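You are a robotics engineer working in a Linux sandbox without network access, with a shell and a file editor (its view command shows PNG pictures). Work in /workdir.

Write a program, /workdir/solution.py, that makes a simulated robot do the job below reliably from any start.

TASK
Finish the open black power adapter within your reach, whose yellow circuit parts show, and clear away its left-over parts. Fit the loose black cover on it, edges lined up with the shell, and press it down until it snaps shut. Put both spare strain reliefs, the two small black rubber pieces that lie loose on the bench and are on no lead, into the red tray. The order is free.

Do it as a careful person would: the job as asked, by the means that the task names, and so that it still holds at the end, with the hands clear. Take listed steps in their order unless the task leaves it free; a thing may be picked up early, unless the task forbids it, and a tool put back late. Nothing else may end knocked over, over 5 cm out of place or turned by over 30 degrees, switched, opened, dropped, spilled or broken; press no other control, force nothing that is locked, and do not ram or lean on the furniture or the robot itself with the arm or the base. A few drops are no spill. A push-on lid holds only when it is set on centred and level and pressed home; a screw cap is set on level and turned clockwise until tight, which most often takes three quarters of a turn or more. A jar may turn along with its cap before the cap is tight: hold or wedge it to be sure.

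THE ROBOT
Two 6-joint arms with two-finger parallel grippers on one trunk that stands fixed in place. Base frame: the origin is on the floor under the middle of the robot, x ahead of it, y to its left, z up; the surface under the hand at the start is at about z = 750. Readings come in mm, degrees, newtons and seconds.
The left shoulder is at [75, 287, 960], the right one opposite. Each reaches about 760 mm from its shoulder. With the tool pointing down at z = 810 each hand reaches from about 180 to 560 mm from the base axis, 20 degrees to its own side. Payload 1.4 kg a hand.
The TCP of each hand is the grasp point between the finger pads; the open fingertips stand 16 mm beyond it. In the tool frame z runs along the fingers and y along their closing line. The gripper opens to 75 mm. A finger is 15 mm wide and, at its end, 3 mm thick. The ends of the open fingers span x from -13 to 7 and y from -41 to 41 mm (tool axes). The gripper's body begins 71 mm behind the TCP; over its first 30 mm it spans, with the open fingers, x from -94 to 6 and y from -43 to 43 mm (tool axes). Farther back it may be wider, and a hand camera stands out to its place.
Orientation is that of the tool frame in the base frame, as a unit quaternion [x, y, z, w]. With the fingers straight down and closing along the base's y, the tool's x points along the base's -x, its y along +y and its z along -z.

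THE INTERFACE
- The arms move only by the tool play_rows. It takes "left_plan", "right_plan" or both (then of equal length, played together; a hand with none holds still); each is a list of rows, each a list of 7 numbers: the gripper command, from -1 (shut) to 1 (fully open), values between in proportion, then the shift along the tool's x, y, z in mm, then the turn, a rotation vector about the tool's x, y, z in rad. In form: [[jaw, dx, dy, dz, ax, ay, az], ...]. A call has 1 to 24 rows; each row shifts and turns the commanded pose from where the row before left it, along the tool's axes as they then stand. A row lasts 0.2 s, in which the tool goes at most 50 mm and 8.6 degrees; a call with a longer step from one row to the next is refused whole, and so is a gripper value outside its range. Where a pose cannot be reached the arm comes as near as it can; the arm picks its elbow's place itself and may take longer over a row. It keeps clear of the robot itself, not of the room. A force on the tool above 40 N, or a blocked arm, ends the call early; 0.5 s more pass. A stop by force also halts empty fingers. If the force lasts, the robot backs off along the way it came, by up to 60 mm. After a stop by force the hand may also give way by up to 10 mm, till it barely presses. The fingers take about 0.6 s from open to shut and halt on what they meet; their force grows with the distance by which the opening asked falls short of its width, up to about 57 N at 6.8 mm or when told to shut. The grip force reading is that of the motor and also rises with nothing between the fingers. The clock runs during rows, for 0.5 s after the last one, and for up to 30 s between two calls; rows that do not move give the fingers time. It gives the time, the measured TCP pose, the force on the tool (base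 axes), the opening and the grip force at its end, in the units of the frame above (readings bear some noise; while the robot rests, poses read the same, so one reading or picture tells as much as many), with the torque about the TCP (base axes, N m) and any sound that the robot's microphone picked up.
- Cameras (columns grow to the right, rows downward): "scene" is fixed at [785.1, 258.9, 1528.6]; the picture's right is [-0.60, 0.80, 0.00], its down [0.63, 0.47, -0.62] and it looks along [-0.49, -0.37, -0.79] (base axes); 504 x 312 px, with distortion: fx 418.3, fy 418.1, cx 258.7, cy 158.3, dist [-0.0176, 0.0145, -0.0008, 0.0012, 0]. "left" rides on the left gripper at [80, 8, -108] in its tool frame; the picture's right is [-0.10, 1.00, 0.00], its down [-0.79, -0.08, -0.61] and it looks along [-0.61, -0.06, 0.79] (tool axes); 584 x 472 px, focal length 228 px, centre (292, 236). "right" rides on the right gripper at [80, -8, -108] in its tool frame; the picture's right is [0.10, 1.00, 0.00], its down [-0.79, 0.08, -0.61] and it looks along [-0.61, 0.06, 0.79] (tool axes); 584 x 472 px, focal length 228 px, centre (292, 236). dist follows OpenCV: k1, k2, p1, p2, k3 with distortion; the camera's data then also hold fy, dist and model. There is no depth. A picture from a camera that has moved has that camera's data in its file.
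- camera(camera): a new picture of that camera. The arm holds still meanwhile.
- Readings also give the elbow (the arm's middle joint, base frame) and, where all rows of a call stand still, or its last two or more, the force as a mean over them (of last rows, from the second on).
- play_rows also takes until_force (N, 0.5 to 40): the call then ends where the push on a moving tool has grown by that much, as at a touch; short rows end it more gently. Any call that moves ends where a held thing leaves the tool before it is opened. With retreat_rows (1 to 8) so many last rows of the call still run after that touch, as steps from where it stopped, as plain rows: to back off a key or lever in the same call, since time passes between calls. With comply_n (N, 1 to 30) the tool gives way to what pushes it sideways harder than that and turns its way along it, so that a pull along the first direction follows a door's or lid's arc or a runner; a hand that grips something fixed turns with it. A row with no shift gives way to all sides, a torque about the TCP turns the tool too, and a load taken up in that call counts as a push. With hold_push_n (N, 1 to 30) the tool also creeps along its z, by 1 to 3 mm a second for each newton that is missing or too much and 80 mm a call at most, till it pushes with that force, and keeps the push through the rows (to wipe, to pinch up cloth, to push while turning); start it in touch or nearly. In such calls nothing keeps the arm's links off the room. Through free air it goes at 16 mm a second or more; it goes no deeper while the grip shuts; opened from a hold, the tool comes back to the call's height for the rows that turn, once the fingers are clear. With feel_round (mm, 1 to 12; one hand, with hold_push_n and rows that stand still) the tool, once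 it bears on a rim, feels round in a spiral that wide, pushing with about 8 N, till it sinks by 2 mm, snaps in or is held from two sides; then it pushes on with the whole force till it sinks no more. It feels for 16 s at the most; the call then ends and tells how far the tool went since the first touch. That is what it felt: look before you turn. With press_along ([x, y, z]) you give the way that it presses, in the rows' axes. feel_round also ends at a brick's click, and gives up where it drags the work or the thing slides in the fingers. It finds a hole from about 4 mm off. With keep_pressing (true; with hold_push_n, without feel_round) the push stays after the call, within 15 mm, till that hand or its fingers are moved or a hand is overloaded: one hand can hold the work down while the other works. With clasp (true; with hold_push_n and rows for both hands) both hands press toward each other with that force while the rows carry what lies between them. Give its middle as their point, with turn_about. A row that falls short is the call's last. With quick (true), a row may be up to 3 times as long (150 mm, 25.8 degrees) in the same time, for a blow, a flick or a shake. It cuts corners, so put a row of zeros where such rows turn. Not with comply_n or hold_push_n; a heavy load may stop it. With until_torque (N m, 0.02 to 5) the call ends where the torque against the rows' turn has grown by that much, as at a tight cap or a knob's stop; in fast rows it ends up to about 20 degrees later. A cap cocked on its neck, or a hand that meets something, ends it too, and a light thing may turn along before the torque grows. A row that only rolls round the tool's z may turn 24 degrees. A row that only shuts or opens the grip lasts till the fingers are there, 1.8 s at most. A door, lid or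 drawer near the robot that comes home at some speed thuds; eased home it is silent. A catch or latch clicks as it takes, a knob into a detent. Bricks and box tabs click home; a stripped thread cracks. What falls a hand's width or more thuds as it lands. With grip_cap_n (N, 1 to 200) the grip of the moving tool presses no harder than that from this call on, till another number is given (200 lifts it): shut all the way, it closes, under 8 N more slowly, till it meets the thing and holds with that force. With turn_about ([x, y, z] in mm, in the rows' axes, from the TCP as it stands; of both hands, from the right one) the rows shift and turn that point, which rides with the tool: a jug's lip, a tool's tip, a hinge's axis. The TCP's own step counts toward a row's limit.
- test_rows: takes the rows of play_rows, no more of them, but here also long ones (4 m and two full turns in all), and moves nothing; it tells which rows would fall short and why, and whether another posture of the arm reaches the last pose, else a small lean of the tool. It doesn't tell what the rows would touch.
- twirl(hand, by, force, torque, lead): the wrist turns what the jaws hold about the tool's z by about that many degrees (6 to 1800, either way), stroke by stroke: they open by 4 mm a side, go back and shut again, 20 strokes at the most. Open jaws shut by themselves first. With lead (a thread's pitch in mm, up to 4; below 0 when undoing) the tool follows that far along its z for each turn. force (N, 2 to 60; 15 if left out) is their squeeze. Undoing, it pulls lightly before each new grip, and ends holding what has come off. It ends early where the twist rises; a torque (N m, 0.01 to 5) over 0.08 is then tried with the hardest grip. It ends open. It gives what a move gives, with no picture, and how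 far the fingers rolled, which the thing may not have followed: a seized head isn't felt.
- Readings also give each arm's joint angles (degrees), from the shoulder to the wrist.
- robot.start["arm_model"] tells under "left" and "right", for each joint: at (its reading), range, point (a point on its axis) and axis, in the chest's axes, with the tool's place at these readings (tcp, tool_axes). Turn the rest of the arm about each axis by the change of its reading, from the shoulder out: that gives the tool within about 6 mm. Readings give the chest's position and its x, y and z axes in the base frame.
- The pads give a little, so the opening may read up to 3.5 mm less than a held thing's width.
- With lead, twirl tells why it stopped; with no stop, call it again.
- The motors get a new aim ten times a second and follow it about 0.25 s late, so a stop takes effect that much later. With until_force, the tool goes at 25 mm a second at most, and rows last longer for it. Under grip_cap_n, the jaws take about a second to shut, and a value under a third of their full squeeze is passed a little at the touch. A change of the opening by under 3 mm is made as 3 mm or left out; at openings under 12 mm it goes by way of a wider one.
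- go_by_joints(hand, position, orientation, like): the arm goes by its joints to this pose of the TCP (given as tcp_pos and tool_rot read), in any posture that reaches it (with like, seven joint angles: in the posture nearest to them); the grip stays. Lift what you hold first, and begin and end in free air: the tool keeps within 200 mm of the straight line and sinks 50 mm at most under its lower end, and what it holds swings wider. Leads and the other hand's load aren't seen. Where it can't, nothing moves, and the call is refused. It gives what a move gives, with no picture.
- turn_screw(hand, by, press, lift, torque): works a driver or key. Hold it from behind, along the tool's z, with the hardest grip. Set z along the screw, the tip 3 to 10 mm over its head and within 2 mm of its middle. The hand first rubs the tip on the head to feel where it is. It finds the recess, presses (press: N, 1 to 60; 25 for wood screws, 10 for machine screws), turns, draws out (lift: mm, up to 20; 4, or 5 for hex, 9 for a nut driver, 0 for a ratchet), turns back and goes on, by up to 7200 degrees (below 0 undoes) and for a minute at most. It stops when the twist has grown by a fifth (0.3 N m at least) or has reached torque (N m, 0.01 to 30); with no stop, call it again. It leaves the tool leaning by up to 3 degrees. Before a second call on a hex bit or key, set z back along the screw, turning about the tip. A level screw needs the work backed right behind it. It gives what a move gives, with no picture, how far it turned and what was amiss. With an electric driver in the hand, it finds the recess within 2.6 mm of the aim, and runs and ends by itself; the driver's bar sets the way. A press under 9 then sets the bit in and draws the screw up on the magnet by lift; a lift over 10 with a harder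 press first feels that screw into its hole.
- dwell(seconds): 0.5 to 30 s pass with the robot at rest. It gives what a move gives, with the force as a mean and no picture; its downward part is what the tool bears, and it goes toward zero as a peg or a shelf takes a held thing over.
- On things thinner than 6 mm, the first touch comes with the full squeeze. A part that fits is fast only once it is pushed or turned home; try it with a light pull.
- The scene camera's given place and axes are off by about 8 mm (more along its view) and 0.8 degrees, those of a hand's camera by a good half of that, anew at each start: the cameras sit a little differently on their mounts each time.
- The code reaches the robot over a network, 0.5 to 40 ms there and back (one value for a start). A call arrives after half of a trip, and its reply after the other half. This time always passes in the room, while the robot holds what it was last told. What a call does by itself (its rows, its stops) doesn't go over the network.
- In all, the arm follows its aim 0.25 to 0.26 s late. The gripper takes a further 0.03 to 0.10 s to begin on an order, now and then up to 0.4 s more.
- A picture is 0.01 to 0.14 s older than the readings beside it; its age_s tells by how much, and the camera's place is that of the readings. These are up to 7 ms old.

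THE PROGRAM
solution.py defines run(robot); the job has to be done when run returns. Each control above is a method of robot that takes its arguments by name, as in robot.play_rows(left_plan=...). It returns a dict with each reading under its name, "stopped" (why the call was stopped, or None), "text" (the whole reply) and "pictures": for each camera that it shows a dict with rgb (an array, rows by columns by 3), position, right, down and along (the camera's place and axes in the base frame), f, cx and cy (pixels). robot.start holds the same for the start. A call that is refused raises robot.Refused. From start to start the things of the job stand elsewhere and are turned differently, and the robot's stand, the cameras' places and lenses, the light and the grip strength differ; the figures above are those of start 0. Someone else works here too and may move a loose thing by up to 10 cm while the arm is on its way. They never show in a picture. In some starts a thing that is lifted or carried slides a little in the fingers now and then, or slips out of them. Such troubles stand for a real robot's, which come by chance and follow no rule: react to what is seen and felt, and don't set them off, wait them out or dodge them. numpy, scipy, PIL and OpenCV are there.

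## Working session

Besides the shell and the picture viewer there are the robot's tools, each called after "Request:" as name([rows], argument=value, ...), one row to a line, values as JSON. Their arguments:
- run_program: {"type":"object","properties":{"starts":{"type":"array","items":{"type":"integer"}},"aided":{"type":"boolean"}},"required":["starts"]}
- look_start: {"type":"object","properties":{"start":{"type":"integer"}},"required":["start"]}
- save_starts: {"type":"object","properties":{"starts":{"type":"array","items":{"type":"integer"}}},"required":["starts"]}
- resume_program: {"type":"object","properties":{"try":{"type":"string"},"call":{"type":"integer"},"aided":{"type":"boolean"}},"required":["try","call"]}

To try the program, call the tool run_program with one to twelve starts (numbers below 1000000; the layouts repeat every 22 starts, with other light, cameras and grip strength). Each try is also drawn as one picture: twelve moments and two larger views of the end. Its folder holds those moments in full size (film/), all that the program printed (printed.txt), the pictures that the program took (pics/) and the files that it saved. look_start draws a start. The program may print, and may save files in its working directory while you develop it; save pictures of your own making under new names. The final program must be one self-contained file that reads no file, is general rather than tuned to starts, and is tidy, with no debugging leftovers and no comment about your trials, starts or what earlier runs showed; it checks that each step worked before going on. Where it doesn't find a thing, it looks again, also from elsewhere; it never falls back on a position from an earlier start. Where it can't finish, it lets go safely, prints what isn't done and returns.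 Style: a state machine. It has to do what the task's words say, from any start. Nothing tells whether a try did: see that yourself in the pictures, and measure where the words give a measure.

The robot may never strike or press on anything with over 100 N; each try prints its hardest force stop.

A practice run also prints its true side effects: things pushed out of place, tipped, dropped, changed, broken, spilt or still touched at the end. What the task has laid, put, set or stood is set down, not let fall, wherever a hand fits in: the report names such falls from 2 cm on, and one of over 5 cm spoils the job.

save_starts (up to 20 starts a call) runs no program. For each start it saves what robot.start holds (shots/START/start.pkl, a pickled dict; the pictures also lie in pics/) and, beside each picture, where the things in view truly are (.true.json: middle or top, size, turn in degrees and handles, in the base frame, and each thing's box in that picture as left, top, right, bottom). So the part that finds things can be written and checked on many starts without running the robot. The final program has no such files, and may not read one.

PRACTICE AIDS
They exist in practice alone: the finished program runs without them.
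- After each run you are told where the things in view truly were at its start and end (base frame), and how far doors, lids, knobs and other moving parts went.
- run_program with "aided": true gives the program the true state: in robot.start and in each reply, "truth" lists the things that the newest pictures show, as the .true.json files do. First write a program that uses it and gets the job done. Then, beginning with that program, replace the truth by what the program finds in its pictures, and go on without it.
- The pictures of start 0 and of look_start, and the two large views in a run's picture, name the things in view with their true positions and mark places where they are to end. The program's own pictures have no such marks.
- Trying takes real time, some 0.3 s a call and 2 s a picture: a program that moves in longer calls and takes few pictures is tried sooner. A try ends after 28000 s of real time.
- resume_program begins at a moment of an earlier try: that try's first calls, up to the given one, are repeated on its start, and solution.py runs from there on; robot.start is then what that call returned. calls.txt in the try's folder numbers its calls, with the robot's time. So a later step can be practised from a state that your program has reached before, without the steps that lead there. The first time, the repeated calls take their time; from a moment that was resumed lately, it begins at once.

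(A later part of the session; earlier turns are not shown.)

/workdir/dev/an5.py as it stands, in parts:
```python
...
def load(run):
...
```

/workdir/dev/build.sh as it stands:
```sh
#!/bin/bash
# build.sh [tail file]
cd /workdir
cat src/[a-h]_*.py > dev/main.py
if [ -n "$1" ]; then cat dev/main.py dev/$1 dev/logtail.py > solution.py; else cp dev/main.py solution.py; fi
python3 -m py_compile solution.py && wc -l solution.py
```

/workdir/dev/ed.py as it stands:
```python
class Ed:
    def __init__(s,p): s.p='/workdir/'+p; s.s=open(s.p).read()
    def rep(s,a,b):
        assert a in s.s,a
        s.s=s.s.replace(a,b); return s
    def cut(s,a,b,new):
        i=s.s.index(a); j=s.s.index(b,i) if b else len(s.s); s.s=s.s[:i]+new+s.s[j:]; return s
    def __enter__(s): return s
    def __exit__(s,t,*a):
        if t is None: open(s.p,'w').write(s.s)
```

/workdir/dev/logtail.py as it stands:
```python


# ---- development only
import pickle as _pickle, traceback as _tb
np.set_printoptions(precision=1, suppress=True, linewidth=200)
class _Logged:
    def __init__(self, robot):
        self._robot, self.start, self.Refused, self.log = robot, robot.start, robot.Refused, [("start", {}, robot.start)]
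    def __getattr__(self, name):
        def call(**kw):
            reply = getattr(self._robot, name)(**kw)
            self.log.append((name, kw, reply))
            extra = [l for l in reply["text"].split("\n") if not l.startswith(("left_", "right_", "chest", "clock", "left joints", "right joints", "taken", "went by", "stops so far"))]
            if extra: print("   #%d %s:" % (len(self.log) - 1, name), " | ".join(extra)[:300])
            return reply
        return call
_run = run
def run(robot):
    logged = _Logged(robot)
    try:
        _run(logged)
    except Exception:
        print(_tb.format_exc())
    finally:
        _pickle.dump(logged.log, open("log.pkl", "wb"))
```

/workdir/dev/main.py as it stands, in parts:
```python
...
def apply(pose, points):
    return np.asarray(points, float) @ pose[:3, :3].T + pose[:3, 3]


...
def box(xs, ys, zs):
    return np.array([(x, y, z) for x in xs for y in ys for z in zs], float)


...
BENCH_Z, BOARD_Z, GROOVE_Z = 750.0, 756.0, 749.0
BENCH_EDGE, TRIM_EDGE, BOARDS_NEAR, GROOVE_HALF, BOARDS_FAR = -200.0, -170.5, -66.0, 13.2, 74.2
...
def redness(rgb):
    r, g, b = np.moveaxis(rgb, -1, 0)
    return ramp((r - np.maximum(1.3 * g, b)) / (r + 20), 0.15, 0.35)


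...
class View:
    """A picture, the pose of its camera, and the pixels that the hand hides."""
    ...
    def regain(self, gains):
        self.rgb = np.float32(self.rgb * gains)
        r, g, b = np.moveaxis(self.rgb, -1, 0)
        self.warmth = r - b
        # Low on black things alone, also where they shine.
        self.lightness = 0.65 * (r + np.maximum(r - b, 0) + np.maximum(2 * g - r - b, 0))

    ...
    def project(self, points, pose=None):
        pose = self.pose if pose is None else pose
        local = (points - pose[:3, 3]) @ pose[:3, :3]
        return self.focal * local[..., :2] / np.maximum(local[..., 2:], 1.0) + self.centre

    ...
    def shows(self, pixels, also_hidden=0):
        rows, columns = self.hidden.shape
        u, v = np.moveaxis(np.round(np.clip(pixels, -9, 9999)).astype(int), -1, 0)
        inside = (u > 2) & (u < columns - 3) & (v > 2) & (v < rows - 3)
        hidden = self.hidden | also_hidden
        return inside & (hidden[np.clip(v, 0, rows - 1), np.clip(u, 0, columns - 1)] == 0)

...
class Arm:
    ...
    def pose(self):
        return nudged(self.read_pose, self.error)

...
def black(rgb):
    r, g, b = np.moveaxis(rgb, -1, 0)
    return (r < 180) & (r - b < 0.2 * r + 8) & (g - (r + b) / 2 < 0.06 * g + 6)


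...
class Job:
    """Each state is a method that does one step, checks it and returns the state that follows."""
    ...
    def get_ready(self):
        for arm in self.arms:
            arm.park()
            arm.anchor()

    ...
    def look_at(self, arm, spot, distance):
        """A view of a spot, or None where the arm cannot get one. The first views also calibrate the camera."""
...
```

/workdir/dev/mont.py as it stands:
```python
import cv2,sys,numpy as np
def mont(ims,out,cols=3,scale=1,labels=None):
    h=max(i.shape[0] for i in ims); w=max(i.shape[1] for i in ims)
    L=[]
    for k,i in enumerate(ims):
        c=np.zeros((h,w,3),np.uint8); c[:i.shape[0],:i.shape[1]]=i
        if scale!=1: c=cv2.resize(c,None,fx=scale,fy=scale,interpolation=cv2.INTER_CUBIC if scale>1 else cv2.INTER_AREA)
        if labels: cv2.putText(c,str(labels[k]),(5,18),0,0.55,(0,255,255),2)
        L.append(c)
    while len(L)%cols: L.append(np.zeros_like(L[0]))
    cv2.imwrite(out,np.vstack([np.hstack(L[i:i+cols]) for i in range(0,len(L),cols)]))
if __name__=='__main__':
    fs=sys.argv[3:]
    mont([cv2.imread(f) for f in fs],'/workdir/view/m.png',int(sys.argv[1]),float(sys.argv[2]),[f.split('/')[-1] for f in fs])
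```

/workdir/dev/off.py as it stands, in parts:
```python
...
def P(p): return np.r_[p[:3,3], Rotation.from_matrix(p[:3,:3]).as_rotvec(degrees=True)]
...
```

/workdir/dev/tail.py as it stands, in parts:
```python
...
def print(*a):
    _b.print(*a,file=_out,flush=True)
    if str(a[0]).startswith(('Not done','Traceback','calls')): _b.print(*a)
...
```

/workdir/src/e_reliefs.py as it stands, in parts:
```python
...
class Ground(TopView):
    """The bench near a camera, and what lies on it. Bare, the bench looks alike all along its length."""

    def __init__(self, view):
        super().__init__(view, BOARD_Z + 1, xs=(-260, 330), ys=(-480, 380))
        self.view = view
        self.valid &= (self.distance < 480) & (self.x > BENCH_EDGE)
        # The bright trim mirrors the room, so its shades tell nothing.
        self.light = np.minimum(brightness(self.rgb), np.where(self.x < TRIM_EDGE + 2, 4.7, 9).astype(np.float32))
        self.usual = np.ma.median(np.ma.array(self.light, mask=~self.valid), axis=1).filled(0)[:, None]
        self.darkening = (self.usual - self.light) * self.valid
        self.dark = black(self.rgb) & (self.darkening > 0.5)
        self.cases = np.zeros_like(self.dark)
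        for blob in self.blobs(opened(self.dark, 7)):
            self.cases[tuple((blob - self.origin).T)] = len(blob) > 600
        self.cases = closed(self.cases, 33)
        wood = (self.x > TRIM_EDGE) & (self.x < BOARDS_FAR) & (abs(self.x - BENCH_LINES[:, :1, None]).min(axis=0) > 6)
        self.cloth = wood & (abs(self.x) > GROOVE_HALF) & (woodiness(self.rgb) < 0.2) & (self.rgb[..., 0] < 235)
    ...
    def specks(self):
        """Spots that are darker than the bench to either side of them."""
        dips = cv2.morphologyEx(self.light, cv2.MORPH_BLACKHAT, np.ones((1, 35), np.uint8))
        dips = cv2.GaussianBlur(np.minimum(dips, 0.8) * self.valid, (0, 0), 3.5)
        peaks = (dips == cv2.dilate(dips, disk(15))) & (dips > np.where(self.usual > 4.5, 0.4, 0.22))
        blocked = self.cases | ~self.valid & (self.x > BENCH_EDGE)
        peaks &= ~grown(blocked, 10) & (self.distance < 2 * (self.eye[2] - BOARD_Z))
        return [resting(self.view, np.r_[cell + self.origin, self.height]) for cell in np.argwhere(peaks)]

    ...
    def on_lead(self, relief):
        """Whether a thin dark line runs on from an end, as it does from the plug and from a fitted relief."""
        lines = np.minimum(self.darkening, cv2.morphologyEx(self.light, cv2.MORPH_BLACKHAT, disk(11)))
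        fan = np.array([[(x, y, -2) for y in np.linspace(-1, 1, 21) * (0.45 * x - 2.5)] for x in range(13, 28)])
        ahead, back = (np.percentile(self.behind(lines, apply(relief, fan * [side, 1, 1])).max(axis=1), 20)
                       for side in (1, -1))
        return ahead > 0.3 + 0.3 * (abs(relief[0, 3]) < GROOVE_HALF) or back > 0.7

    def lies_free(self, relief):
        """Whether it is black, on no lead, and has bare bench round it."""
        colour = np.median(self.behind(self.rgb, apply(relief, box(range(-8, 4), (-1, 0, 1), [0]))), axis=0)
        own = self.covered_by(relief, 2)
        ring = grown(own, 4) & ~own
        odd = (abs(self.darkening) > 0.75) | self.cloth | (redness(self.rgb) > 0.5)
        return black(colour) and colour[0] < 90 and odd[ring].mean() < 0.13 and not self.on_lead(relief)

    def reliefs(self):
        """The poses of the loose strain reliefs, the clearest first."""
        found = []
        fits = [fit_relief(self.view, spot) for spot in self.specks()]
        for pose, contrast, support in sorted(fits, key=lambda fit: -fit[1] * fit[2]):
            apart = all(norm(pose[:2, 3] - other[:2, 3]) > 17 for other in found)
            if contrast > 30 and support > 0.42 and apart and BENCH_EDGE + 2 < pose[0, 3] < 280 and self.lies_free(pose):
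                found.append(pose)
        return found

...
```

```bash
cd /workdir/dev; cat > t72.py <<'EOF'
from off import *
import glob
from multiprocessing import Pool
def views(f):
    for d in pickle.load(open(f,'rb')):
        v=View(dict(rgb=d['rgb'],f=1,cx=0,cy=0,right=[1,0,0],down=[0,1,0],along=[0,0,1],position=[0,0,0])); vars(v).update({k:x for k,x in d.items() if k!='rgb'}); v.rgb=np.float32(d['rgb']); v.regain(1); yield v
def one(f):
    out=[]; hit=0; lee=int(sys.argv[1])
    for v in views(f):
        g=Ground(v,lee); R=g.reliefs(); tr=[t for t in v.true if not (t[0]>85 and t[2]>755.5)]
        for t in tr:
            near=[r for r in R if abs(r[0,3]-t[0])<12 and abs(r[1,3]-t[1])<30]
            d=norm(t-v.pose[:3,3]); px=v.project(t+box((-12,12),(-30,30),[0]))
            if near: hit+=1
            elif v.shows(px).all() and d<1.7*(v.pose[2,3]-756): out.append('miss %s %d %s d%d'%(f[12:-4],v.call,np.int32(t),d))
        for r in R:
            if not any(abs(r[0,3]-t[0])<12 and abs(r[1,3]-t[1])<30 for t in v.true): out.append('FALSE %s %d %s'%(f[12:-4],v.call,P(r)[[0,1,5]]))
    return hit,out
if __name__=='__main__':
    Rs=Pool(2).map(one,sorted(f for p in (sys.argv[2:] or ['']) for f in glob.glob('../view/set/%s*.pkl'%p)),1)
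    print('hits',sum(r[0] for r in Rs)); print('\n'.join(l for r in Rs for l in r[1]))
EOF
cat > e3.py <<'EOF'
from ed import Ed
with Ed('src/e_reliefs.py') as e:
    e.rep('''    """The bench near a camera, and what lies on it. Bare, the bench looks alike all along its length."""

    def __init__(self, view):
        super().__init__(view, BOARD_Z + 1, xs=(-260, 330), ys=(-480, 380))
        self.view = view
''','''    """The bench near a camera, and what lies on it. Bare, the bench looks alike all along its length.

    With leeway (0 to 2), fainter things and less tidy surroundings still pass for a loose relief.
    """

    def __init__(self, view, leeway=0):
        super().__init__(view, BOARD_Z + 1, xs=(-260, 330), ys=(-480, 380))
        self.view, self.leeway = view, leeway
''')
    e.rep("(dips > np.where(self.usual > 4.5, 0.4, 0.22))","(dips > np.where(self.usual > 4.75, 0.33, 0.2) * 0.8 ** self.leeway)")
    e.rep("""        odd = (abs(self.darkening) > 0.75) | self.cloth | (redness(self.rgb) > 0.5)
        return black(colour) and colour[0] < 90 and odd[ring].mean() < 0.13 and not self.on_lead(relief)
""","""        odd = self.dark & (self.darkening > 0.75) | (self.darkening < -0.75) | self.cloth | (redness(self.rgb) > 0.5)
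        return (black(colour) and colour[0] < 90 + 15 * self.leeway and odd[ring].mean() < 0.13 + 0.09 * self.leeway
                and not self.on_lead(relief))
""")
    e.rep("""            if contrast > 30 and support > 0.42 and apart and BENCH_EDGE + 2 < pose[0, 3] < 280 and self.lies_free(pose):
""","""            clear = contrast > 30 - 4 * self.leeway and support > 0.42 - 0.04 * self.leeway
            if clear and apart and BENCH_EDGE + 2 < pose[0, 3] < 280 and self.lies_free(pose):
""")
EOF
python3 e3.py; ./build.sh; time python3 t72.py 0; python3 t72.py 2
```

```text
1631 solution.py
hits 143
FALSE 054_start47 155 [-10.8 115.1 104. ]
FALSE 054_start47 220 [-10.6 102.2 102.5]
FALSE 054_start47 223 [-146.7   89.5  135.7]
FALSE 054_start49 277 [-58.5  38.   58.5]
FALSE 054_start50 197 [ -7.6 210.8 105.5]
miss 058_start49 1270 [-178  -52  754] d254
miss 058_start49 1284 [-178  -52  754] d257
miss 058_start49 1298 [-178  -52  754] d325
FALSE 058_start50 1466 [ -6.9 215.3 103.7]
FALSE 058_start52 214 [ -7.1 127.6 104.1]
FALSE 058_start52 276 [-10.9 133.8 104.2]
miss 058_start52 279 [-159 -126  754] d232
FALSE 058_start54 317 [-139.4   89.8 -105.4]
FALSE 058_start54 380 [-139.1   89.4 -104.1]
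FALSE 058_start54 380 [ -8.4  97.1 102.7]
miss 072_start49 261 [-178  -52  754] d256
miss 072_start49 275 [-178  -52  754] d262
miss 072_start49 289 [-178  -52  754] d324
FALSE 072_start55 424 [  10.2 -347.6  -78.4]
hits 146
FALSE 041_start1 687 [  10.5 -100.    78. ]
FALSE 053_start44 445 [-10.8 165.4 103.1]
FALSE 053_start44 445 [ -10.6   98.5 -104. ]
FALSE 053_start44 445 [ -10.7  140.2 -103.7]
FALSE 053_start44 448 [   9.9 -236.2   79.2]
FALSE 053_start44 452 [-148.4  135.6  120.6]
FALSE 053_start44 513 [-10.7 101.4 102.2]
FALSE 053_start44 528 [ 6.5 79.8 74.5]
FALSE 053_start44 534 [-147.    85.1  137.1]
FALSE 053_start44 534 [  -9.5 -159.1  101.1]
FALSE 053_start44 542 [  10.1 -240.1   77.3]
FALSE 053_start44 542 [ 10.1 -96.4 -75.6]
FALSE 053_start44 548 [ -10.1 -182.9  102.3]
FALSE 053_start44 550 [-10.4  97.  103.3]
FALSE 053_start44 556 [  -9.2 -154.7  -99.2]
FALSE 053_start53 403 [ -10.  -103.4 -100.9]
FALSE 053_start53 406 [  10.  -233.5   78.7]
FALSE 053_start53 518 [-10.2 -93.5 101.4]
FALSE 054_start45 725 [  8.4 103.1 -76.7]
FALSE 054_start45 725 [  10.2 -230.9   77.4]
FALSE 054_start45 725 [  10.3 -146.4   77.9]
FALSE 054_start45 794 [  10.1 -243.1   78.4]
FALSE 054_start46 191 [ -6.2  89.9 103.4]
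FALSE 054_start46 191 [-24.2  68.1  27.1]
FALSE 054_start46 194 [  10.2 -202.8   79.1]
FALSE 054_start46 194 [  10.3 -236.8   79.9]
FALSE 054_start46 194 [  10.2 -183.7   78.8]
FALSE 054_start46 196 [201.  -35.3 167.6]
FALSE 054_start46 253 [ -10.2 -181.4   99.2]
FALSE 054_start47 155 [-10.8 115.1 104. ]
FALSE 054_start47 155 [ -10.6  145.9 -104.1]
FALSE 054_start47 158 [  88.1  -71.9 -102.1]
FALSE 054_start47 158 [  10.  -167.5   79. ]
FALSE 054_start47 162 [ 87.8 -77.8 -99.6]
FALSE 054_start47 162 [  10.1 -185.1   77.5]
FALSE 054_start47 162 [ 10.3 -90.6  77.3]
FALSE 054_start47 220 [ -10.6  138.6 -103.9]
FALSE 054_start47 220 [-10.6 102.2 102.5]
FALSE 054_start47 220 [ -2.1 158.8   0.1]
FALSE 054_start47 223 [-146.7   89.5  135.7]
FALSE 054_start47 223 [ -10.1 -159.4 -100.4]
FALSE 054_start48 169 [ -6.6 128.5 102.5]
FALSE 054_start48 226 [-152.4  174.3 -102.2]
FALSE 054_start49 214 [-19.4  35.1 -77.8]
FALSE 054_start49 214 [-71.9  64.2 150.2]
FALSE 054_start49 214 [-59.6 -16.3 164.3]
FALSE 054_start49 214 [ 23.9  34.8 132.9]
FALSE 054_start49 217 [-58.7  40.5  46.4]
FALSE 054_start49 217 [ 91.5 -59.3  76.1]
FALSE 054_start49 219 [35.4 10.6 -1.9]
FALSE 054_start49 219 [  22.6  -19.2 -179.4]
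FALSE 054_start49 221 [-59.6  53.9 151.8]
FALSE 054_start49 221 [ -10.2 -160.3 -101.5]
FALSE 054_start49 277 [-58.5  38.   58.5]
FALSE 054_start49 277 [-34.   50.3 163.7]
FALSE 054_start49 277 [ 25.  -14.9  33.9]
FALSE 054_start50 197 [ -7.6 210.8 105.5]
FALSE 054_start50 197 [  7.9  -1.3 -82.2]
FALSE 054_start50 202 [ 10.1 -76.9  78.2]
FALSE 054_start50 202 [10.4 10.9 78.3]
FALSE 054_start50 204 [-10.2  10.8 -97.9]
FALSE 054_start50 204 [ -10.2  -59.  -100.9]
FALSE 058_start45 517 [ -9.8 -79.4 101.3]
FALSE 058_start45 520 [  10.2 -231.3   78.2]
FALSE 058_start45 520 [  10.3 -147.1   77.7]
FALSE 058_start45 522 [  -3.4   80.2 -135.4]
FALSE 058_start45 522 [ 10.4 -49.4  74.7]
FALSE 058_start45 524 [  6.3 -64.8 -74.7]
FALSE 058_start45 524 [  6.4 -94.9  74.4]
FALSE 058_start45 577 [  10.1 -147.8  -78. ]
FALSE 058_start45 577 [  10.2 -237.8   79.3]
FALSE 058_start49 1196 [-10.  -74.8 103.5]
FALSE 058_start49 1199 [ 97.2 -37.2  76. ]
FALSE 058_start49 1199 [  10.1 -194.1   78.6]
FALSE 058_start49 1199 [  10.3 -111.3   77.9]
FALSE 058_start49 1201 [ 90.8 -68.8  74.6]
FALSE 058_start49 1201 [ 96.1 -36.3 -75.5]
FALSE 058_start49 1203 [  -9.9 -171.7  -97.6]
FALSE 058_start49 1270 [  6.1 -67.9  76.9]
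FALSE 058_start49 1270 [  10.4 -102.1   76.3]
FALSE 058_start49 1280 [   8.2 -205.5  -77.7]
miss 058_start49 1284 [-178  -52  754] d257
FALSE 058_start49 1292 [ -10.  -169.6 -100.7]
miss 058_start49 1298 [-178  -52  754] d325
FALSE 058_start49 1298 [   7.9 -197.3   76.7]
FALSE 058_start49 1306 [  -9.9 -104.8 -101.4]
FALSE 058_start49 1306 [ -10.1 -185.1  102.4]
FALSE 058_start49 1306 [ -10.2 -135.1 -101.3]
FALSE 058_start49 1306 [   8.5 -114.9   80.8]
FALSE 058_start49 1308 [ -10.3  126.  -102.5]
FALSE 058_start49 1310 [  10.1 -192.6   79.8]
FALSE 058_start49 1312 [-150.4   76.8  107.5]
FALSE 058_start49 1312 [ 97.8 -34.5  74.6]
FALSE 058_start49 1312 [  10.2 -110.8   79.9]
FALSE 058_start49 1318 [106.3 -57.3 -83.5]
FALSE 058_start49 1321 [  -9.8 -102.9  102.8]
FALSE 058_start50 1466 [ -6.9 215.3 103.7]
FALSE 058_start50 1471 [  -9.1  -46.7 -100.2]
FALSE 058_start50 1471 [ 10.2 -68.6  78.8]
FALSE 058_start50 1473 [ -10.2  -75.7 -101.3]
FALSE 058_start50 1473 [ -10.3  -57.8 -100. ]
FALSE 058_start50 1473 [ -10.3  -12.  -101.1]
FALSE 058_start50 1533 [  10.  -351.3   80.5]
FALSE 058_start50 1533 [  97.7 -335.7  -43.5]
FALSE 058_start50 1533 [  -9.4 -333.1   95.4]
FALSE 058_start51 202 [ -8.2  -7.  101.8]
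FALSE 058_start51 202 [  -8.    47.5 -102.2]
FALSE 058_start51 202 [  -8.2   78.1 -101.8]
FALSE 058_start51 205 [  8.7 131.  -77. ]
FALSE 058_start51 205 [ 10.9  31.8 -75.9]
FALSE 058_start51 205 [  8.4  71.1 -76.9]
FALSE 058_start51 207 [ 11.  -14.7  76.2]
FALSE 058_start51 207 [11.  32.5 77. ]
FALSE 058_start51 209 [  7.8 -15.8 -95.1]
FALSE 058_start51 264 [   8.4 -145.7   75.4]
FALSE 058_start51 264 [  8.9  -2.3 -76.5]
FALSE 058_start51 264 [  10.4 -348.7   78.6]
FALSE 058_start51 264 [   8.5 -174.3   78.7]
FALSE 058_start51 266 [ -10.3 -257.8 -101.6]
FALSE 058_start51 266 [  10.  -278.1   80.1]
FALSE 058_start51 266 [  10.2 -219.9  -79.6]
FALSE 058_start51 266 [   3.4 -368.6   78.7]
FALSE 058_start52 214 [ -7.1 127.6 104.1]
FALSE 058_start52 214 [  -5.9  -29.4 -104.7]
FALSE 058_start52 214 [-28.1 107.4  28.3]
FALSE 058_start52 217 [  10.4 -222.6  -79.7]
FALSE 058_start52 217 [-183.1 -210.4   23.2]
FALSE 058_start52 217 [  10.3 -203.   -78. ]
FALSE 058_start52 221 [ -10.1 -129.7 -101. ]
FALSE 058_start52 221 [-171.6 -199.4  -85.4]
FALSE 058_start52 276 [-11.  145.5 104. ]
FALSE 058_start52 276 [111.4 -56.6 167.6]
miss 058_start52 279 [-159 -126  754] d232
FALSE 058_start52 281 [ 10.7 -33.7 -74.7]
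FALSE 058_start52 281 [ 10.8 -61.8  77. ]
FALSE 058_start52 281 [  10.6 -142.5   77.4]
FALSE 058_start54 317 [-150.    91.1  115.8]
FALSE 058_start54 317 [ -8.2  93.1 102.4]
FALSE 058_start54 317 [ -10.9  164.6 -102.7]
FALSE 058_start54 324 [ -10.  -156.7 -100.1]
FALSE 058_start54 380 [-139.1   89.4 -104.1]
FALSE 058_start54 380 [ -8.4  97.1 102.7]
FALSE 058_start54 380 [   8.8 -100.8   84.3]
FALSE 058_start54 383 [ 10.5 -23.8  73.8]
FALSE 058_start54 383 [10.6 95.8 74.1]
FALSE 072_start45 319 [  10.3 -147.3   77.9]
FALSE 072_start45 319 [  10.2 -229.4   78.2]
FALSE 072_start49 197 [ 97.3 -36.7  75.7]
FALSE 072_start49 197 [  10.3 -198.4   78.4]
FALSE 072_start49 199 [-142.9   77.8  105.7]
FALSE 072_start49 199 [ 96.1 -35.5 -75.5]
FALSE 072_start49 201 [ -10.3 -169.7 -100.2]
FALSE 072_start49 261 [ 6.6 73.6 74.5]
FALSE 072_start49 271 [   8.6 -118.1   77. ]
FALSE 072_start49 271 [  10.3 -245.6   77.7]
FALSE 072_start49 271 [  10.2 -268.5   77.2]
miss 072_start49 275 [-178  -52  754] d262
FALSE 072_start49 275 [  10.5 -121.2   75.7]
FALSE 072_start49 283 [ -10.  -169.1  -95.9]
FALSE 072_start49 285 [  4.3  75.7 -72.9]
miss 072_start49 289 [-178  -52  754] d324
FALSE 072_start49 289 [  10.3 -247.1   75.9]
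FALSE 072_start49 289 [   6.1 -194.2   75.7]
FALSE 072_start49 289 [   6.3 -116.    76.8]
FALSE 072_start49 297 [  -9.7 -252.8  102.2]
FALSE 072_start49 297 [ -7.9  86.2 103.8]
FALSE 072_start49 297 [ -10.  -130.2 -102.2]
FALSE 072_start49 299 [-10.4  90.5 101.4]
FALSE 072_start49 299 [ -10.3  124.3 -102.2]
FALSE 072_start49 301 [  -9.6 -169.5  -99.3]
FALSE 072_start49 301 [  10.1 -240.9  -82.4]
FALSE 072_start49 303 [ 97.9 -33.7  75.3]
FALSE 072_start49 303 [ 92.1 -70.   73.6]
FALSE 072_start49 303 [  10.2 -106.2   78.6]
FALSE 072_start50 464 [ 10.3 -78.2  80.1]
FALSE 072_start50 464 [10.3  7.2 78.7]
FALSE 072_start50 466 [-10.1  12.6  95.5]
FALSE 072_start50 466 [-10.2 -54.1 100.8]
FALSE 072_start50 466 [ -10.2  -11.2 -100.6]
FALSE 072_start50 530 [  97.8 -335.6  -43.3]
FALSE 072_start50 530 [  -9.6 -328.9   96.8]
FALSE 072_start55 424 [  10.2 -347.6  -78.4]
FALSE 072_start55 440 [  -9.8  -53.2 -101. ]
FALSE 072_start55 462 [ -10.  -238.8 -101.8]
FALSE 072_start55 473 [ -9.2 -48.3 -99.9]
real	0m44.744s
user	1m18.331s
sys	0m4.540s
```

```bash
cd /workdir/dev; cat > xs.py <<'EOF'
def _run0(robot):
    job=Job(robot); job.get_ready(); arm=job.right; T=robot.start['truth']
    for spot in [(150,-130)]+job.SEARCH_SPOTS[:8]: job.look_at(arm,spot,140)
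    S={}
    for n,k,r in robot.log:
        for t in r.get('truth') or []:
            if t['name'] in('spare strain relief','barrel plug','coiled lead'): S[t['name'],tuple(np.int32(t['centre'])//20)]=apply(inv(job.bench),t['centre'])
    for (name,_),p in S.items():
        print(name,p)
        for aside,distance in ((0,110),(45,125))[:2 if name[0]=='s' else 1]:
            job.look_at(arm,p[:2]+[-aside*np.sign(p[0]),0],distance)
EOF
cat trace.py xs.py > tail.py; ./build.sh tail.py
```

```text
1762 solution.py
```

Request:
run_program(starts=[232,233,234,235,236,237,238,239,240,241], aided=true)

```text
start 232: the program ran to its end; ended at 38 s after 33 calls; force stops 0; side effects: none; picture: runs/080_start232/film.png
truly, at the start (base frame, mm): closed power adapter middle [453.0, 49.0, 772.0], turned -133.0 degrees; spare strain relief middle [396.0, -25.0, 753.0], turned -25.0 degrees; red reject tray middle [557.0, -112.0, 775.0], turned -128.0 degrees; spare strain relief middle [366.0, 14.0, 760.0], turned 119.0 degrees; strain relief middle [400.0, 77.0, 773.0], turned -133.0 degrees; output lead middle [384.0, 134.0, 756.0]; white rag middle [185.0, -96.0, 762.0], its own corners [[270.0, -76.0, 760.0], [216.0, -102.0, 753.0], [156.0, -191.0, 758.0], [103.0, -5.0, 742.0]], 49% lying open; coiled lead middle [436.0, 215.0, 755.0], turned 47.0 degrees; adapter cover middle [523.0, 113.0, 765.0], turned -135.0 degrees; plug lead middle [460.0, 261.0, 752.0]; white rag middle [330.0, -329.0, 764.0], its own corners [[411.0, -293.0, 755.0], [351.0, -317.0, 751.0], [230.0, -387.0, 753.0], [329.0, -207.0, 751.0]], 40% lying open; barrel plug middle [512.0, 295.0, 755.0], turned -135.0 degrees; aluminium profile middle [672.0, -205.0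, 770.0], turned -133.0 degrees
truly, at the end (base frame, mm): closed power adapter middle [453.0, 49.0, 772.0], turned -133.0 degrees; spare strain relief middle [396.0, -25.0, 753.0], turned -25.0 degrees; red reject tray middle [557.0, -112.0, 775.0], turned -128.0 degrees; spare strain relief middle [366.0, 14.0, 760.0], turned 119.0 degrees; output lead middle [384.0, 134.0, 756.0]; strain relief middle [400.0, 77.0, 773.0], turned -133.0 degrees; coiled lead middle [436.0, 215.0, 755.0], turned 47.0 degrees; output wire middle [411.0, 59.0, 773.0]; plug lead middle [460.0, 261.0, 752.0]; adapter cover middle [523.0, 113.0, 765.0], turned -135.0 degrees; barrel plug middle [512.0, 295.0, 755.0], turned -135.0 degrees; white rag middle [185.0, -96.0, 762.0], its own corners [[270.0, -76.0, 760.0], [216.0, -102.0, 753.0], [156.0, -191.0, 758.0], [103.0, -5.0, 742.0]], 49% lying open; desk fan middle [413.0, 684.0, 879.0], turned 130.0 degrees; desk fan cord middle [224.0, 771.0, 727.0]
truly, parts that move: desk fan vanes turns from 0 (shut) to 180 (open) degrees: -0 at the start, -0 to -0 on the way, -0 at the end; desk fan speed dial turns from 0 (shut) to 120 (open) degrees: 0 at the start, 0 to 0 on the way, 0 at the end
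calls 34 pictures 14

start 233: the program ran to its end; ended at 36 s after 33 calls; force stops 0; side effects: none; picture: runs/080_start233/film.png
truly, at the start (base frame, mm): closed power adapter middle [559.0, 14.0, 772.0], turned -133.0 degrees; spare strain relief middle [408.0, -8.0, 754.0], turned -3.0 degrees; red reject tray middle [659.0, -160.0, 775.0], turned -135.0 degrees; spare strain relief middle [451.0, -39.0, 760.0], turned 113.0 degrees; white rag middle [291.0, -131.0, 762.0], its own corners [[376.0, -111.0, 760.0], [322.0, -137.0, 753.0], [262.0, -226.0, 758.0], [209.0, -41.0, 742.0]], 49% lying open; white rag middle [436.0, -364.0, 764.0], its own corners [[517.0, -328.0, 755.0], [457.0, -353.0, 751.0], [336.0, -423.0, 753.0], [435.0, -242.0, 751.0]], 40% lying open; strain relief middle [506.0, 41.0, 773.0], turned -133.0 degrees; output lead middle [490.0, 99.0, 756.0]; coiled lead middle [542.0, 180.0, 755.0], turned 47.0 degrees; plug lead middle [566.0, 226.0, 752.0]
truly, at the end (base frame, mm): closed power adapter middle [559.0, 14.0, 772.0], turned -133.0 degrees; spare strain relief middle [408.0, -8.0, 754.0], turned -3.0 degrees; red reject tray middle [659.0, -160.0, 775.0], turned -135.0 degrees; spare strain relief middle [451.0, -39.0, 760.0], turned 113.0 degrees; output lead middle [490.0, 99.0, 756.0]; strain relief middle [506.0, 41.0, 773.0], turned -133.0 degrees; coiled lead middle [542.0, 180.0, 755.0], turned 47.0 degrees; output wire middle [517.0, 24.0, 773.0]; plug lead middle [566.0, 226.0, 752.0]; adapter cover middle [629.0, 78.0, 765.0], turned -135.0 degrees; barrel plug middle [618.0, 260.0, 755.0], turned -135.0 degrees; white rag middle [291.0, -131.0, 762.0], its own corners [[376.0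, -111.0, 760.0], [322.0, -137.0, 753.0], [262.0, -226.0, 758.0], [209.0, -41.0, 742.0]], 49% lying open; desk fan middle [519.0, 649.0, 879.0], turned 130.0 degrees; desk fan cord middle [330.0, 735.0, 727.0]
truly, parts that move: desk fan vanes turns from 0 (shut) to 180 (open) degrees: -0 at the start, -0 to -0 on the way, -0 at the end
calls 34 pictures 14

start 234: the program ran to its end; ended at 40 s after 36 calls; force stops 0; side effects: none; picture: runs/080_start234/film.png
truly, at the start (base frame, mm): closed power adapter middle [489.0, -57.0, 772.0], turned -133.0 degrees; spare strain relief middle [292.0, -112.0, 754.0], turned -8.0 degrees; red reject tray middle [656.0, -150.0, 775.0], turned -133.0 degrees; spare strain relief middle [440.0, -171.0, 760.0], turned -17.0 degrees; white rag middle [220.0, -202.0, 762.0], its own corners [[306.0, -182.0, 760.0], [252.0, -208.0, 753.0], [191.0, -297.0, 758.0], [138.0, -111.0, 742.0]], 49% lying open; output lead middle [420.0, 28.0, 756.0]; strain relief middle [435.0, -29.0, 773.0], turned -133.0 degrees; white rag middle [366.0, -435.0, 764.0], its own corners [[446.0, -399.0, 755.0], [387.0, -423.0, 751.0], [265.0, -493.0, 753.0], [365.0, -313.0, 751.0]], 40% lying open; coiled lead middle [471.0, 109.0, 755.0], turned 47.0 degrees; plug lead middle [496.0, 155.0, 752.0]; adapter cover middle [559.0, 7.0, 765.0], turned -135.0 degrees; barrel plug middle [547.0, 189.0, 755.0], turned -135.0 degrees
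truly, at the end (base frame, mm): closed power adapter middle [489.0, -57.0, 772.0], turned -133.0 degrees; spare strain relief middle [292.0, -112.0, 754.0], turned -8.0 degrees; red reject tray middle [656.0, -150.0, 775.0], turned -133.0 degrees; spare strain relief middle [440.0, -171.0, 760.0], turned -17.0 degrees; plug lead middle [496.0, 155.0, 752.0]; coiled lead middle [471.0, 109.0, 755.0], turned 47.0 degrees; barrel plug middle [547.0, 189.0, 755.0], turned -135.0 degrees; output lead middle [420.0, 28.0, 756.0]; adapter cover middle [559.0, 7.0, 765.0], turned -135.0 degrees; strain relief middle [435.0, -29.0, 773.0], turned -133.0 degrees; desk fan vanes middle [488.0, 611.0, 932.0], turned to -0.0 degrees (shut 0.0, open 180.0); desk fan middle [449.0, 578.0, 879.0], turned 130.0 degrees; desk fan cord middle [260.0, 665.0, 727.0]; desk fan speed dial middle [499.0, 620.0, 767.0], turned to 0.0 degrees (shut 0.0, open 120.0); pale foam pad middle [668.0, 534.0, 727.0]; white rag middle [220.0, -202.0, 762.0], its own corners [[306.0, -182.0, 760.0], [252.0, -208.0, 753.0], [191.0, -297.0, 758.0], [138.0, -111.0, 742.0]], 49% lying open
truly, parts that move: desk fan speed dial turns from 0 (shut) to 120 (open) degrees: 0 at the start, 0 to 0 on the way, 0 at the end; desk fan vanes turns from 0 (shut) to 180 (open) degrees: -0 at the start, -0 to -0 on the way, -0 at the end
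calls 37 pictures 15

start 235: the program ran to its end; ended at 36 s after 33 calls; force stops 0; side effects: none; picture: runs/080_start235/film.png
truly, at the start (base frame, mm): closed power adapter middle [524.0, 49.0, 772.0], turned -133.0 degrees; spare strain relief middle [444.0, -61.0, 753.0], turned -63.0 degrees; red reject tray middle [573.0, -136.0, 775.0], turned 46.0 degrees; spare strain relief middle [487.0, -55.0, 760.0], turned 50.0 degrees; white rag middle [256.0, -96.0, 762.0], its own corners [[341.0, -76.0, 760.0], [287.0, -102.0, 753.0], [226.0, -191.0, 758.0], [174.0, -5.0, 742.0]], 49% lying open; strain relief middle [471.0, 77.0, 773.0], turned -133.0 degrees; output lead middle [455.0, 134.0, 756.0]; white rag middle [401.0, -329.0, 764.0], its own corners [[482.0, -293.0, 755.0], [422.0, -317.0, 751.0], [301.0, -387.0, 753.0], [400.0, -207.0, 751.0]], 40% lying open; coiled lead middle [506.0, 215.0, 755.0], turned 47.0 degrees; plug lead middle [531.0, 261.0, 752.0]; adapter cover middle [594.0, 113.0, 765.0], turned -135.0 degrees; barrel plug middle [582.0, 295.0, 755.0], turned -135.0 degrees
truly, at the end (base frame, mm): closed power adapter middle [524.0, 49.0, 772.0], turned -133.0 degrees; spare strain relief middle [444.0, -61.0, 753.0], turned -63.0 degrees; red reject tray middle [573.0, -136.0, 775.0], turned 46.0 degrees; spare strain relief middle [487.0, -55.0, 760.0], turned 50.0 degrees; output lead middle [455.0, 134.0, 756.0]; strain relief middle [471.0, 77.0, 773.0], turned -133.0 degrees; coiled lead middle [506.0, 215.0, 755.0], turned 47.0 degrees; output wire middle [482.0, 59.0, 773.0]; plug lead middle [531.0, 261.0, 752.0]; adapter cover middle [594.0, 113.0, 765.0], turned -135.0 degrees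; barrel plug middle [582.0, 295.0, 755.0], turned -135.0 degrees; white rag middle [256.0, -96.0, 762.0], its own corners [[341.0, -76.0, 760.0], [287.0, -102.0, 753.0], [226.0, -191.0, 758.0], [174.0, -5.0, 742.0]], 49% lying open; desk fan middle [484.0, 684.0, 879.0], turned 130.0 degrees; desk fan cord middle [295.0, 771.0, 727.0]
truly, parts that move: desk fan vanes turns from 0 (shut) to 180 (open) degrees: -0 at the start, -0 to -0 on the way, -0 at the end
calls 34 pictures 14

start 236: the program ran to its end; ended at 37 s after 33 calls; force stops 0; side effects: none; picture: runs/080_start236/film.png
truly, at the start (base frame, mm): closed power adapter middle [453.0, 49.0, 772.0], turned -133.0 degrees; spare strain relief middle [342.0, 80.0, 754.0], turned 174.0 degrees; red reject tray middle [537.0, -113.0, 775.0], turned -135.0 degrees; spare strain relief middle [441.0, -71.0, 760.0], turned 138.0 degrees; white rag middle [185.0, -96.0, 762.0], its own corners [[270.0, -76.0, 760.0], [216.0, -102.0, 753.0], [155.0, -191.0, 758.0], [103.0, -5.0, 742.0]], 49% lying open; white rag middle [330.0, -329.0, 764.0], its own corners [[411.0, -293.0, 755.0], [351.0, -317.0, 751.0], [230.0, -387.0, 753.0], [329.0, -207.0, 751.0]], 40% lying open; strain relief middle [400.0, 77.0, 773.0], turned -133.0 degrees; desk fan vanes middle [453.0, 717.0, 932.0], turned to -0.0 degrees (shut 0.0, open 180.0); desk fan middle [413.0, 684.0, 879.0], turned 130.0 degrees; output lead middle [384.0, 134.0, 756.0]; adapter cover middle [523.0, 113.0, 765.0], turned -135.0 degrees; plug lead middle [460.0, 261.0, 752.0]; barrel plug middle [512.0, 295.0, 755.0], turned -135.0 degrees; coiled lead middle [436.0, 215.0, 755.0], turned 47.0 degrees; desk fan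 cord middle [224.0, 771.0, 727.0]; aluminium profile middle [672.0, -205.0, 770.0], turned -133.0 degrees
truly, at the end (base frame, mm): closed power adapter middle [453.0, 49.0, 772.0], turned -133.0 degrees; spare strain relief middle [342.0, 80.0, 754.0], turned 174.0 degrees; red reject tray middle [537.0, -113.0, 775.0], turned -135.0 degrees; spare strain relief middle [441.0, -71.0, 760.0], turned 138.0 degrees; output lead middle [384.0, 134.0, 756.0]; strain relief middle [400.0, 77.0, 773.0], turned -133.0 degrees; coiled lead middle [436.0, 215.0, 755.0], turned 47.0 degrees; output wire middle [411.0, 59.0, 773.0]; adapter cover middle [523.0, 113.0, 765.0], turned -135.0 degrees; plug lead middle [460.0, 261.0, 752.0]; barrel plug middle [512.0, 295.0, 755.0], turned -135.0 degrees; white rag middle [185.0, -96.0, 762.0], its own corners [[270.0, -76.0, 760.0], [216.0, -102.0, 753.0], [155.0, -191.0, 758.0], [103.0, -5.0, 742.0]], 49% lying open; desk fan vanes middle [453.0, 717.0, 932.0], turned to -0.0 degrees (shut 0.0, open 180.0); desk fan middle [413.0, 684.0, 879.0], turned 130.0 degrees; desk fan cord middle [224.0, 771.0, 727.0]
truly, parts that move: desk fan vanes turns from 0 (shut) to 180 (open) degrees: -0 at the start, -0 to -0 on the way, -0 at the end; desk fan speed dial turns from 0 (shut) to 120 (open) degrees: 0 at the start, 0 to 0 on the way, 0 at the end
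calls 34 pictures 14

start 237: the program ran to its end; ended at 39 s after 33 calls; force stops 0; side effects: none; picture: runs/080_start237/film.png
truly, at the start (base frame, mm): closed power adapter middle [524.0, 49.0, 772.0], turned -133.0 degrees; spare strain relief middle [365.0, 45.0, 754.0], turned -124.0 degrees; red reject tray middle [580.0, -129.0, 775.0], turned 46.0 degrees; spare strain relief middle [449.0, 8.0, 760.0], turned -20.0 degrees; white rag middle [256.0, -96.0, 762.0], its own corners [[341.0, -76.0, 760.0], [287.0, -102.0, 753.0], [226.0, -191.0, 758.0], [174.0, -5.0, 742.0]], 49% lying open; strain relief middle [471.0, 77.0, 773.0], turned -133.0 degrees; output lead middle [455.0, 134.0, 756.0]; white rag middle [401.0, -329.0, 764.0], its own corners [[482.0, -293.0, 755.0], [422.0, -317.0, 751.0], [301.0, -387.0, 753.0], [400.0, -207.0, 751.0]], 40% lying open; coiled lead middle [506.0, 215.0, 755.0], turned 47.0 degrees; plug lead middle [531.0, 261.0, 752.0]; adapter cover middle [594.0, 113.0, 765.0], turned -135.0 degrees; barrel plug middle [583.0, 295.0, 755.0], turned -135.0 degrees
truly, at the end (base frame, mm): closed power adapter middle [524.0, 49.0, 772.0], turned -133.0 degrees; spare strain relief middle [365.0, 45.0, 754.0], turned -124.0 degrees; red reject tray middle [580.0, -129.0, 775.0], turned 46.0 degrees; spare strain relief middle [449.0, 8.0, 760.0], turned -20.0 degrees; output lead middle [455.0, 134.0, 756.0]; strain relief middle [471.0, 77.0, 773.0], turned -133.0 degrees; output wire middle [482.0, 59.0, 773.0]; coiled lead middle [506.0, 215.0, 755.0], turned 47.0 degrees; adapter cover middle [594.0, 113.0, 765.0], turned -135.0 degrees; plug lead middle [531.0, 261.0, 752.0];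 barrel plug middle [583.0, 295.0, 755.0], turned -135.0 degrees; white rag middle [256.0, -96.0, 762.0], its own corners [[341.0, -76.0, 760.0], [287.0, -102.0, 753.0], [226.0, -191.0, 758.0], [174.0, -5.0, 742.0]], 49% lying open; desk fan middle [484.0, 684.0, 879.0], turned 130.0 degrees; desk fan cord middle [295.0, 771.0, 727.0]; aluminium profile middle [742.0, -205.0, 770.0], turned -133.0 degrees
truly, parts that move: desk fan vanes turns from 0 (shut) to 180 (open) degrees: -0 at the start, -0 to -0 on the way, -0 at the end
calls 34 pictures 14

start 238: the program ran to its end; ended at 38 s after 33 calls; force stops 0; side effects: none; picture: runs/080_start238/film.png
truly, at the start (base frame, mm): closed power adapter middle [489.0, 14.0, 772.0], turned -133.0 degrees; spare strain relief middle [289.0, 18.0, 754.0], turned -85.0 degrees; red reject tray middle [590.0, -153.0, 775.0], turned 49.0 degrees; spare strain relief middle [419.0, -39.0, 760.0], turned -54.0 degrees; white rag middle [220.0, -131.0, 762.0], its own corners [[306.0, -111.0, 760.0], [252.0, -137.0, 753.0], [191.0, -226.0, 758.0], [138.0, -41.0, 742.0]], 49% lying open; strain relief middle [435.0, 41.0, 773.0], turned -133.0 degrees; output lead middle [420.0, 99.0, 756.0]; white rag middle [366.0, -364.0, 764.0], its own corners [[446.0, -328.0, 755.0], [387.0, -353.0, 751.0], [265.0, -423.0, 753.0], [365.0, -242.0, 751.0]], 40% lying open; coiled lead middle [471.0, 180.0, 755.0], turned 47.0 degrees; plug lead middle [496.0, 226.0, 752.0]; adapter cover middle [559.0, 78.0, 765.0], turned -135.0 degrees; barrel plug middle [547.0, 260.0, 755.0], turned -135.0 degrees
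truly, at the end (base frame, mm): closed power adapter middle [489.0, 14.0, 772.0], turned -133.0 degrees; spare strain relief middle [289.0, 18.0, 754.0], turned -85.0 degrees; red reject tray middle [590.0, -153.0, 775.0], turned 49.0 degrees; spare strain relief middle [419.0, -39.0, 760.0], turned -54.0 degrees; output lead middle [420.0, 99.0, 756.0]; coiled lead middle [471.0, 180.0, 755.0], turned 47.0 degrees; strain relief middle [435.0, 41.0, 773.0], turned -133.0 degrees; plug lead middle [496.0, 226.0, 752.0]; adapter cover middle [559.0, 78.0, 765.0], turned -135.0 degrees; barrel plug middle [547.0, 260.0, 755.0], turned -135.0 degrees; white rag middle [220.0, -131.0, 762.0], its own corners [[306.0, -111.0, 760.0], [252.0, -137.0, 753.0], [191.0, -226.0, 758.0], [138.0, -41.0, 742.0]], 49% lying open; desk fan vanes middle [488.0, 681.0, 932.0], turned to -0.0 degrees (shut 0.0, open 180.0); desk fan middle [449.0, 649.0, 879.0], turned 130.0 degrees; desk fan cord middle [260.0, 735.0, 727.0]
truly, parts that move: desk fan vanes turns from 0 (shut) to 180 (open) degrees: -0 at the start, -0 to -0 on the way, -0 at the end; desk fan speed dial turns from 0 (shut) to 120 (open) degrees: 0 at the start, 0 to 0 on the way, 0 at the end
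calls 34 pictures 14

start 239: the program ran to its end; ended at 27 s after 16 calls; force stops 0; side effects: none; picture: runs/080_start239/film.png
truly, at the start (base frame, mm): closed power adapter middle [489.0, 84.0, 772.0], turned -133.0 degrees; spare strain relief middle [398.0, 120.0, 754.0], turned -19.0 degrees; red reject tray middle [564.0, -71.0, 775.0], turned 44.0 degrees; spare strain relief middle [404.0, -96.0, 760.0], turned 32.0 degrees; white rag middle [220.0, -60.0, 762.0], its own corners [[306.0, -40.0, 760.0], [252.0, -66.0, 753.0], [191.0, -156.0, 758.0], [138.0, 30.0, 742.0]], 49% lying open; output lead middle [419.0, 170.0, 756.0]; strain relief middle [435.0, 112.0, 773.0], turned -133.0 degrees; coiled lead middle [471.0, 250.0, 755.0], turned 47.0 degrees; white rag middle [366.0, -293.0, 764.0], its own corners [[446.0, -257.0, 755.0], [387.0, -282.0, 751.0], [265.0, -352.0, 753.0], [365.0, -171.0, 751.0]], 40% lying open; plug lead middle [496.0, 296.0, 752.0]; adapter cover middle [559.0, 149.0, 765.0], turned -135.0 degrees; barrel plug middle [547.0, 330.0, 755.0], turned -135.0 degrees
truly, at the end (base frame, mm): closed power adapter middle [489.0, 84.0, 772.0], turned -133.0 degrees; spare strain relief middle [398.0, 120.0, 754.0], turned -19.0 degrees; red reject tray middle [564.0, -71.0, 775.0], turned 44.0 degrees; spare strain relief middle [404.0, -96.0, 760.0], turned 32.0 degrees; output lead middle [419.0, 170.0, 756.0]; strain relief middle [435.0, 112.0, 773.0], turned -133.0 degrees; coiled lead middle [471.0, 250.0, 755.0], turned 47.0 degrees; output wire middle [446.0, 94.0, 773.0]; adapter cover middle [559.0, 149.0, 765.0], turned -135.0 degrees; plug lead middle [496.0, 296.0, 752.0];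 barrel plug middle [547.0, 330.0, 755.0], turned -135.0 degrees; white rag middle [220.0, -60.0, 762.0], its own corners [[306.0, -40.0, 760.0], [252.0, -66.0, 753.0], [191.0, -156.0, 758.0], [138.0, 30.0, 742.0]], 49% lying open; desk fan middle [449.0, 719.0, 879.0], turned 130.0 degrees
truly, parts that move: desk fan vanes turns from 0 (shut) to 180 (open) degrees: -0 at the start, -0 to -0 on the way, -0 at the end
calls 17 pictures 5

start 240: the program ran to its end; ended at 38 s after 34 calls; force stops 0; side effects: none; picture: runs/080_start240/film.png
truly, at the start (base frame, mm): closed power adapter middle [453.0, 49.0, 772.0], turned -133.0 degrees; spare strain relief middle [376.0, 169.0, 754.0], turned -77.0 degrees; red reject tray middle [544.0, -127.0, 775.0], turned -134.0 degrees; spare strain relief middle [396.0, 12.0, 760.0], turned -29.0 degrees; white rag middle [185.0, -96.0, 762.0], its own corners [[270.0, -76.0, 760.0], [216.0, -102.0, 753.0], [155.0, -191.0, 758.0], [103.0, -5.0, 742.0]], 49% lying open; strain relief middle [400.0, 77.0, 773.0], turned -133.0 degrees; output lead middle [384.0, 134.0, 756.0]; coiled lead middle [436.0, 215.0, 755.0], turned 47.0 degrees; plug lead middle [460.0, 261.0, 752.0]; adapter cover middle [523.0, 113.0, 765.0], turned -135.0 degrees; white rag middle [330.0, -329.0, 764.0], its own corners [[411.0, -293.0, 755.0], [351.0, -317.0, 751.0], [230.0, -387.0, 753.0], [329.0, -207.0, 751.0]], 40% lying open; barrel plug middle [512.0, 295.0, 755.0], turned -135.0 degrees
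truly, at the end (base frame, mm): closed power adapter middle [453.0, 49.0, 772.0], turned -133.0 degrees; spare strain relief middle [376.0, 169.0, 754.0], turned -77.0 degrees; red reject tray middle [544.0, -127.0, 775.0], turned -134.0 degrees; spare strain relief middle [396.0, 12.0, 760.0], turned -29.0 degrees; output lead middle [384.0, 134.0, 756.0]; coiled lead middle [436.0, 215.0, 755.0], turned 47.0 degrees; strain relief middle [400.0, 77.0, 773.0], turned -133.0 degrees; plug lead middle [460.0, 261.0, 752.0]; adapter cover middle [523.0, 113.0, 765.0], turned -135.0 degrees; barrel plug middle [512.0, 295.0, 755.0], turned -135.0 degrees; white rag middle [185.0, -96.0, 762.0], its own corners [[270.0, -76.0, 760.0], [216.0, -102.0, 753.0], [155.0, -191.0, 758.0], [103.0, -5.0, 742.0]], 49% lying open; desk fan middle [413.0, 684.0, 879.0], turned 130.0 degrees; desk fan cord middle [224.0, 771.0, 727.0]
truly, parts that move: desk fan vanes turns from 0 (shut) to 180 (open) degrees: -0 at the start, -0 to -0 on the way, -0 at the end; desk fan speed dial turns from 0 (shut) to 120 (open) degrees: 0 at the start, 0 to 0 on the way, 0 at the end
calls 35 pictures 14

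start 241: the program ran to its end; ended at 36 s after 33 calls; force stops 0; side effects: none; picture: runs/080_start241/film.png
truly, at the start (base frame, mm): closed power adapter middle [524.0, 49.0, 772.0], turned -133.0 degrees; spare strain relief middle [335.0, -8.0, 754.0], turned -90.0 degrees; red reject tray middle [527.0, -218.0, 775.0], turned 134.0 degrees; spare strain relief middle [410.0, -117.0, 760.0], turned 123.0 degrees; white rag middle [256.0, -96.0, 762.0], its own corners [[341.0, -76.0, 760.0], [287.0, -102.0, 753.0], [226.0, -191.0, 758.0], [174.0, -5.0, 742.0]], 49% lying open; white rag middle [401.0, -329.0, 764.0], its own corners [[482.0, -293.0, 755.0], [422.0, -317.0, 751.0], [301.0, -387.0, 753.0], [400.0, -207.0, 751.0]], 40% lying open; strain relief middle [471.0, 77.0, 773.0], turned -133.0 degrees; desk fan vanes middle [523.0, 717.0, 932.0], turned to -0.0 degrees (shut 0.0, open 180.0); desk fan middle [484.0, 684.0, 879.0], turned 130.0 degrees; output lead middle [455.0, 134.0, 756.0]; plug lead middle [531.0, 261.0, 752.0]; coiled lead middle [506.0, 215.0, 755.0], turned 47.0 degrees; barrel plug middle [582.0, 295.0, 755.0], turned -135.0 degrees; desk fan cord middle [295.0, 771.0, 727.0]
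truly, at the end (base frame, mm): closed power adapter middle [524.0, 49.0, 772.0], turned -133.0 degrees; spare strain relief middle [335.0, -8.0, 754.0], turned -90.0 degrees; red reject tray middle [527.0, -218.0, 775.0], turned 134.0 degrees; spare strain relief middle [410.0, -117.0, 760.0], turned 123.0 degrees; output lead middle [455.0, 134.0, 756.0]; strain relief middle [471.0, 77.0, 773.0], turned -133.0 degrees; coiled lead middle [506.0, 215.0, 755.0], turned 47.0 degrees; output wire middle [482.0, 59.0, 773.0]; plug lead middle [531.0, 261.0, 752.0]; adapter cover middle [594.0, 113.0, 765.0], turned -135.0 degrees; barrel plug middle [582.0, 295.0, 755.0], turned -135.0 degrees; white rag middle [256.0, -96.0, 762.0], its own corners [[341.0, -76.0, 760.0], [287.0, -102.0, 753.0], [226.0, -191.0, 758.0], [174.0, -5.0, 742.0]], 49% lying open; desk fan middle [484.0, 684.0, 879.0], turned 130.0 degrees; desk fan vanes middle [523.0, 717.0, 932.0], turned to -0.0 degrees (shut 0.0, open 180.0); desk fan cord middle [295.0, 771.0, 727.0]
truly, parts that move: desk fan vanes turns from 0 (shut) to 180 (open) degrees: -0 at the start, -0 to -0 on the way, -0 at the end
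calls 34 pictures 14
```

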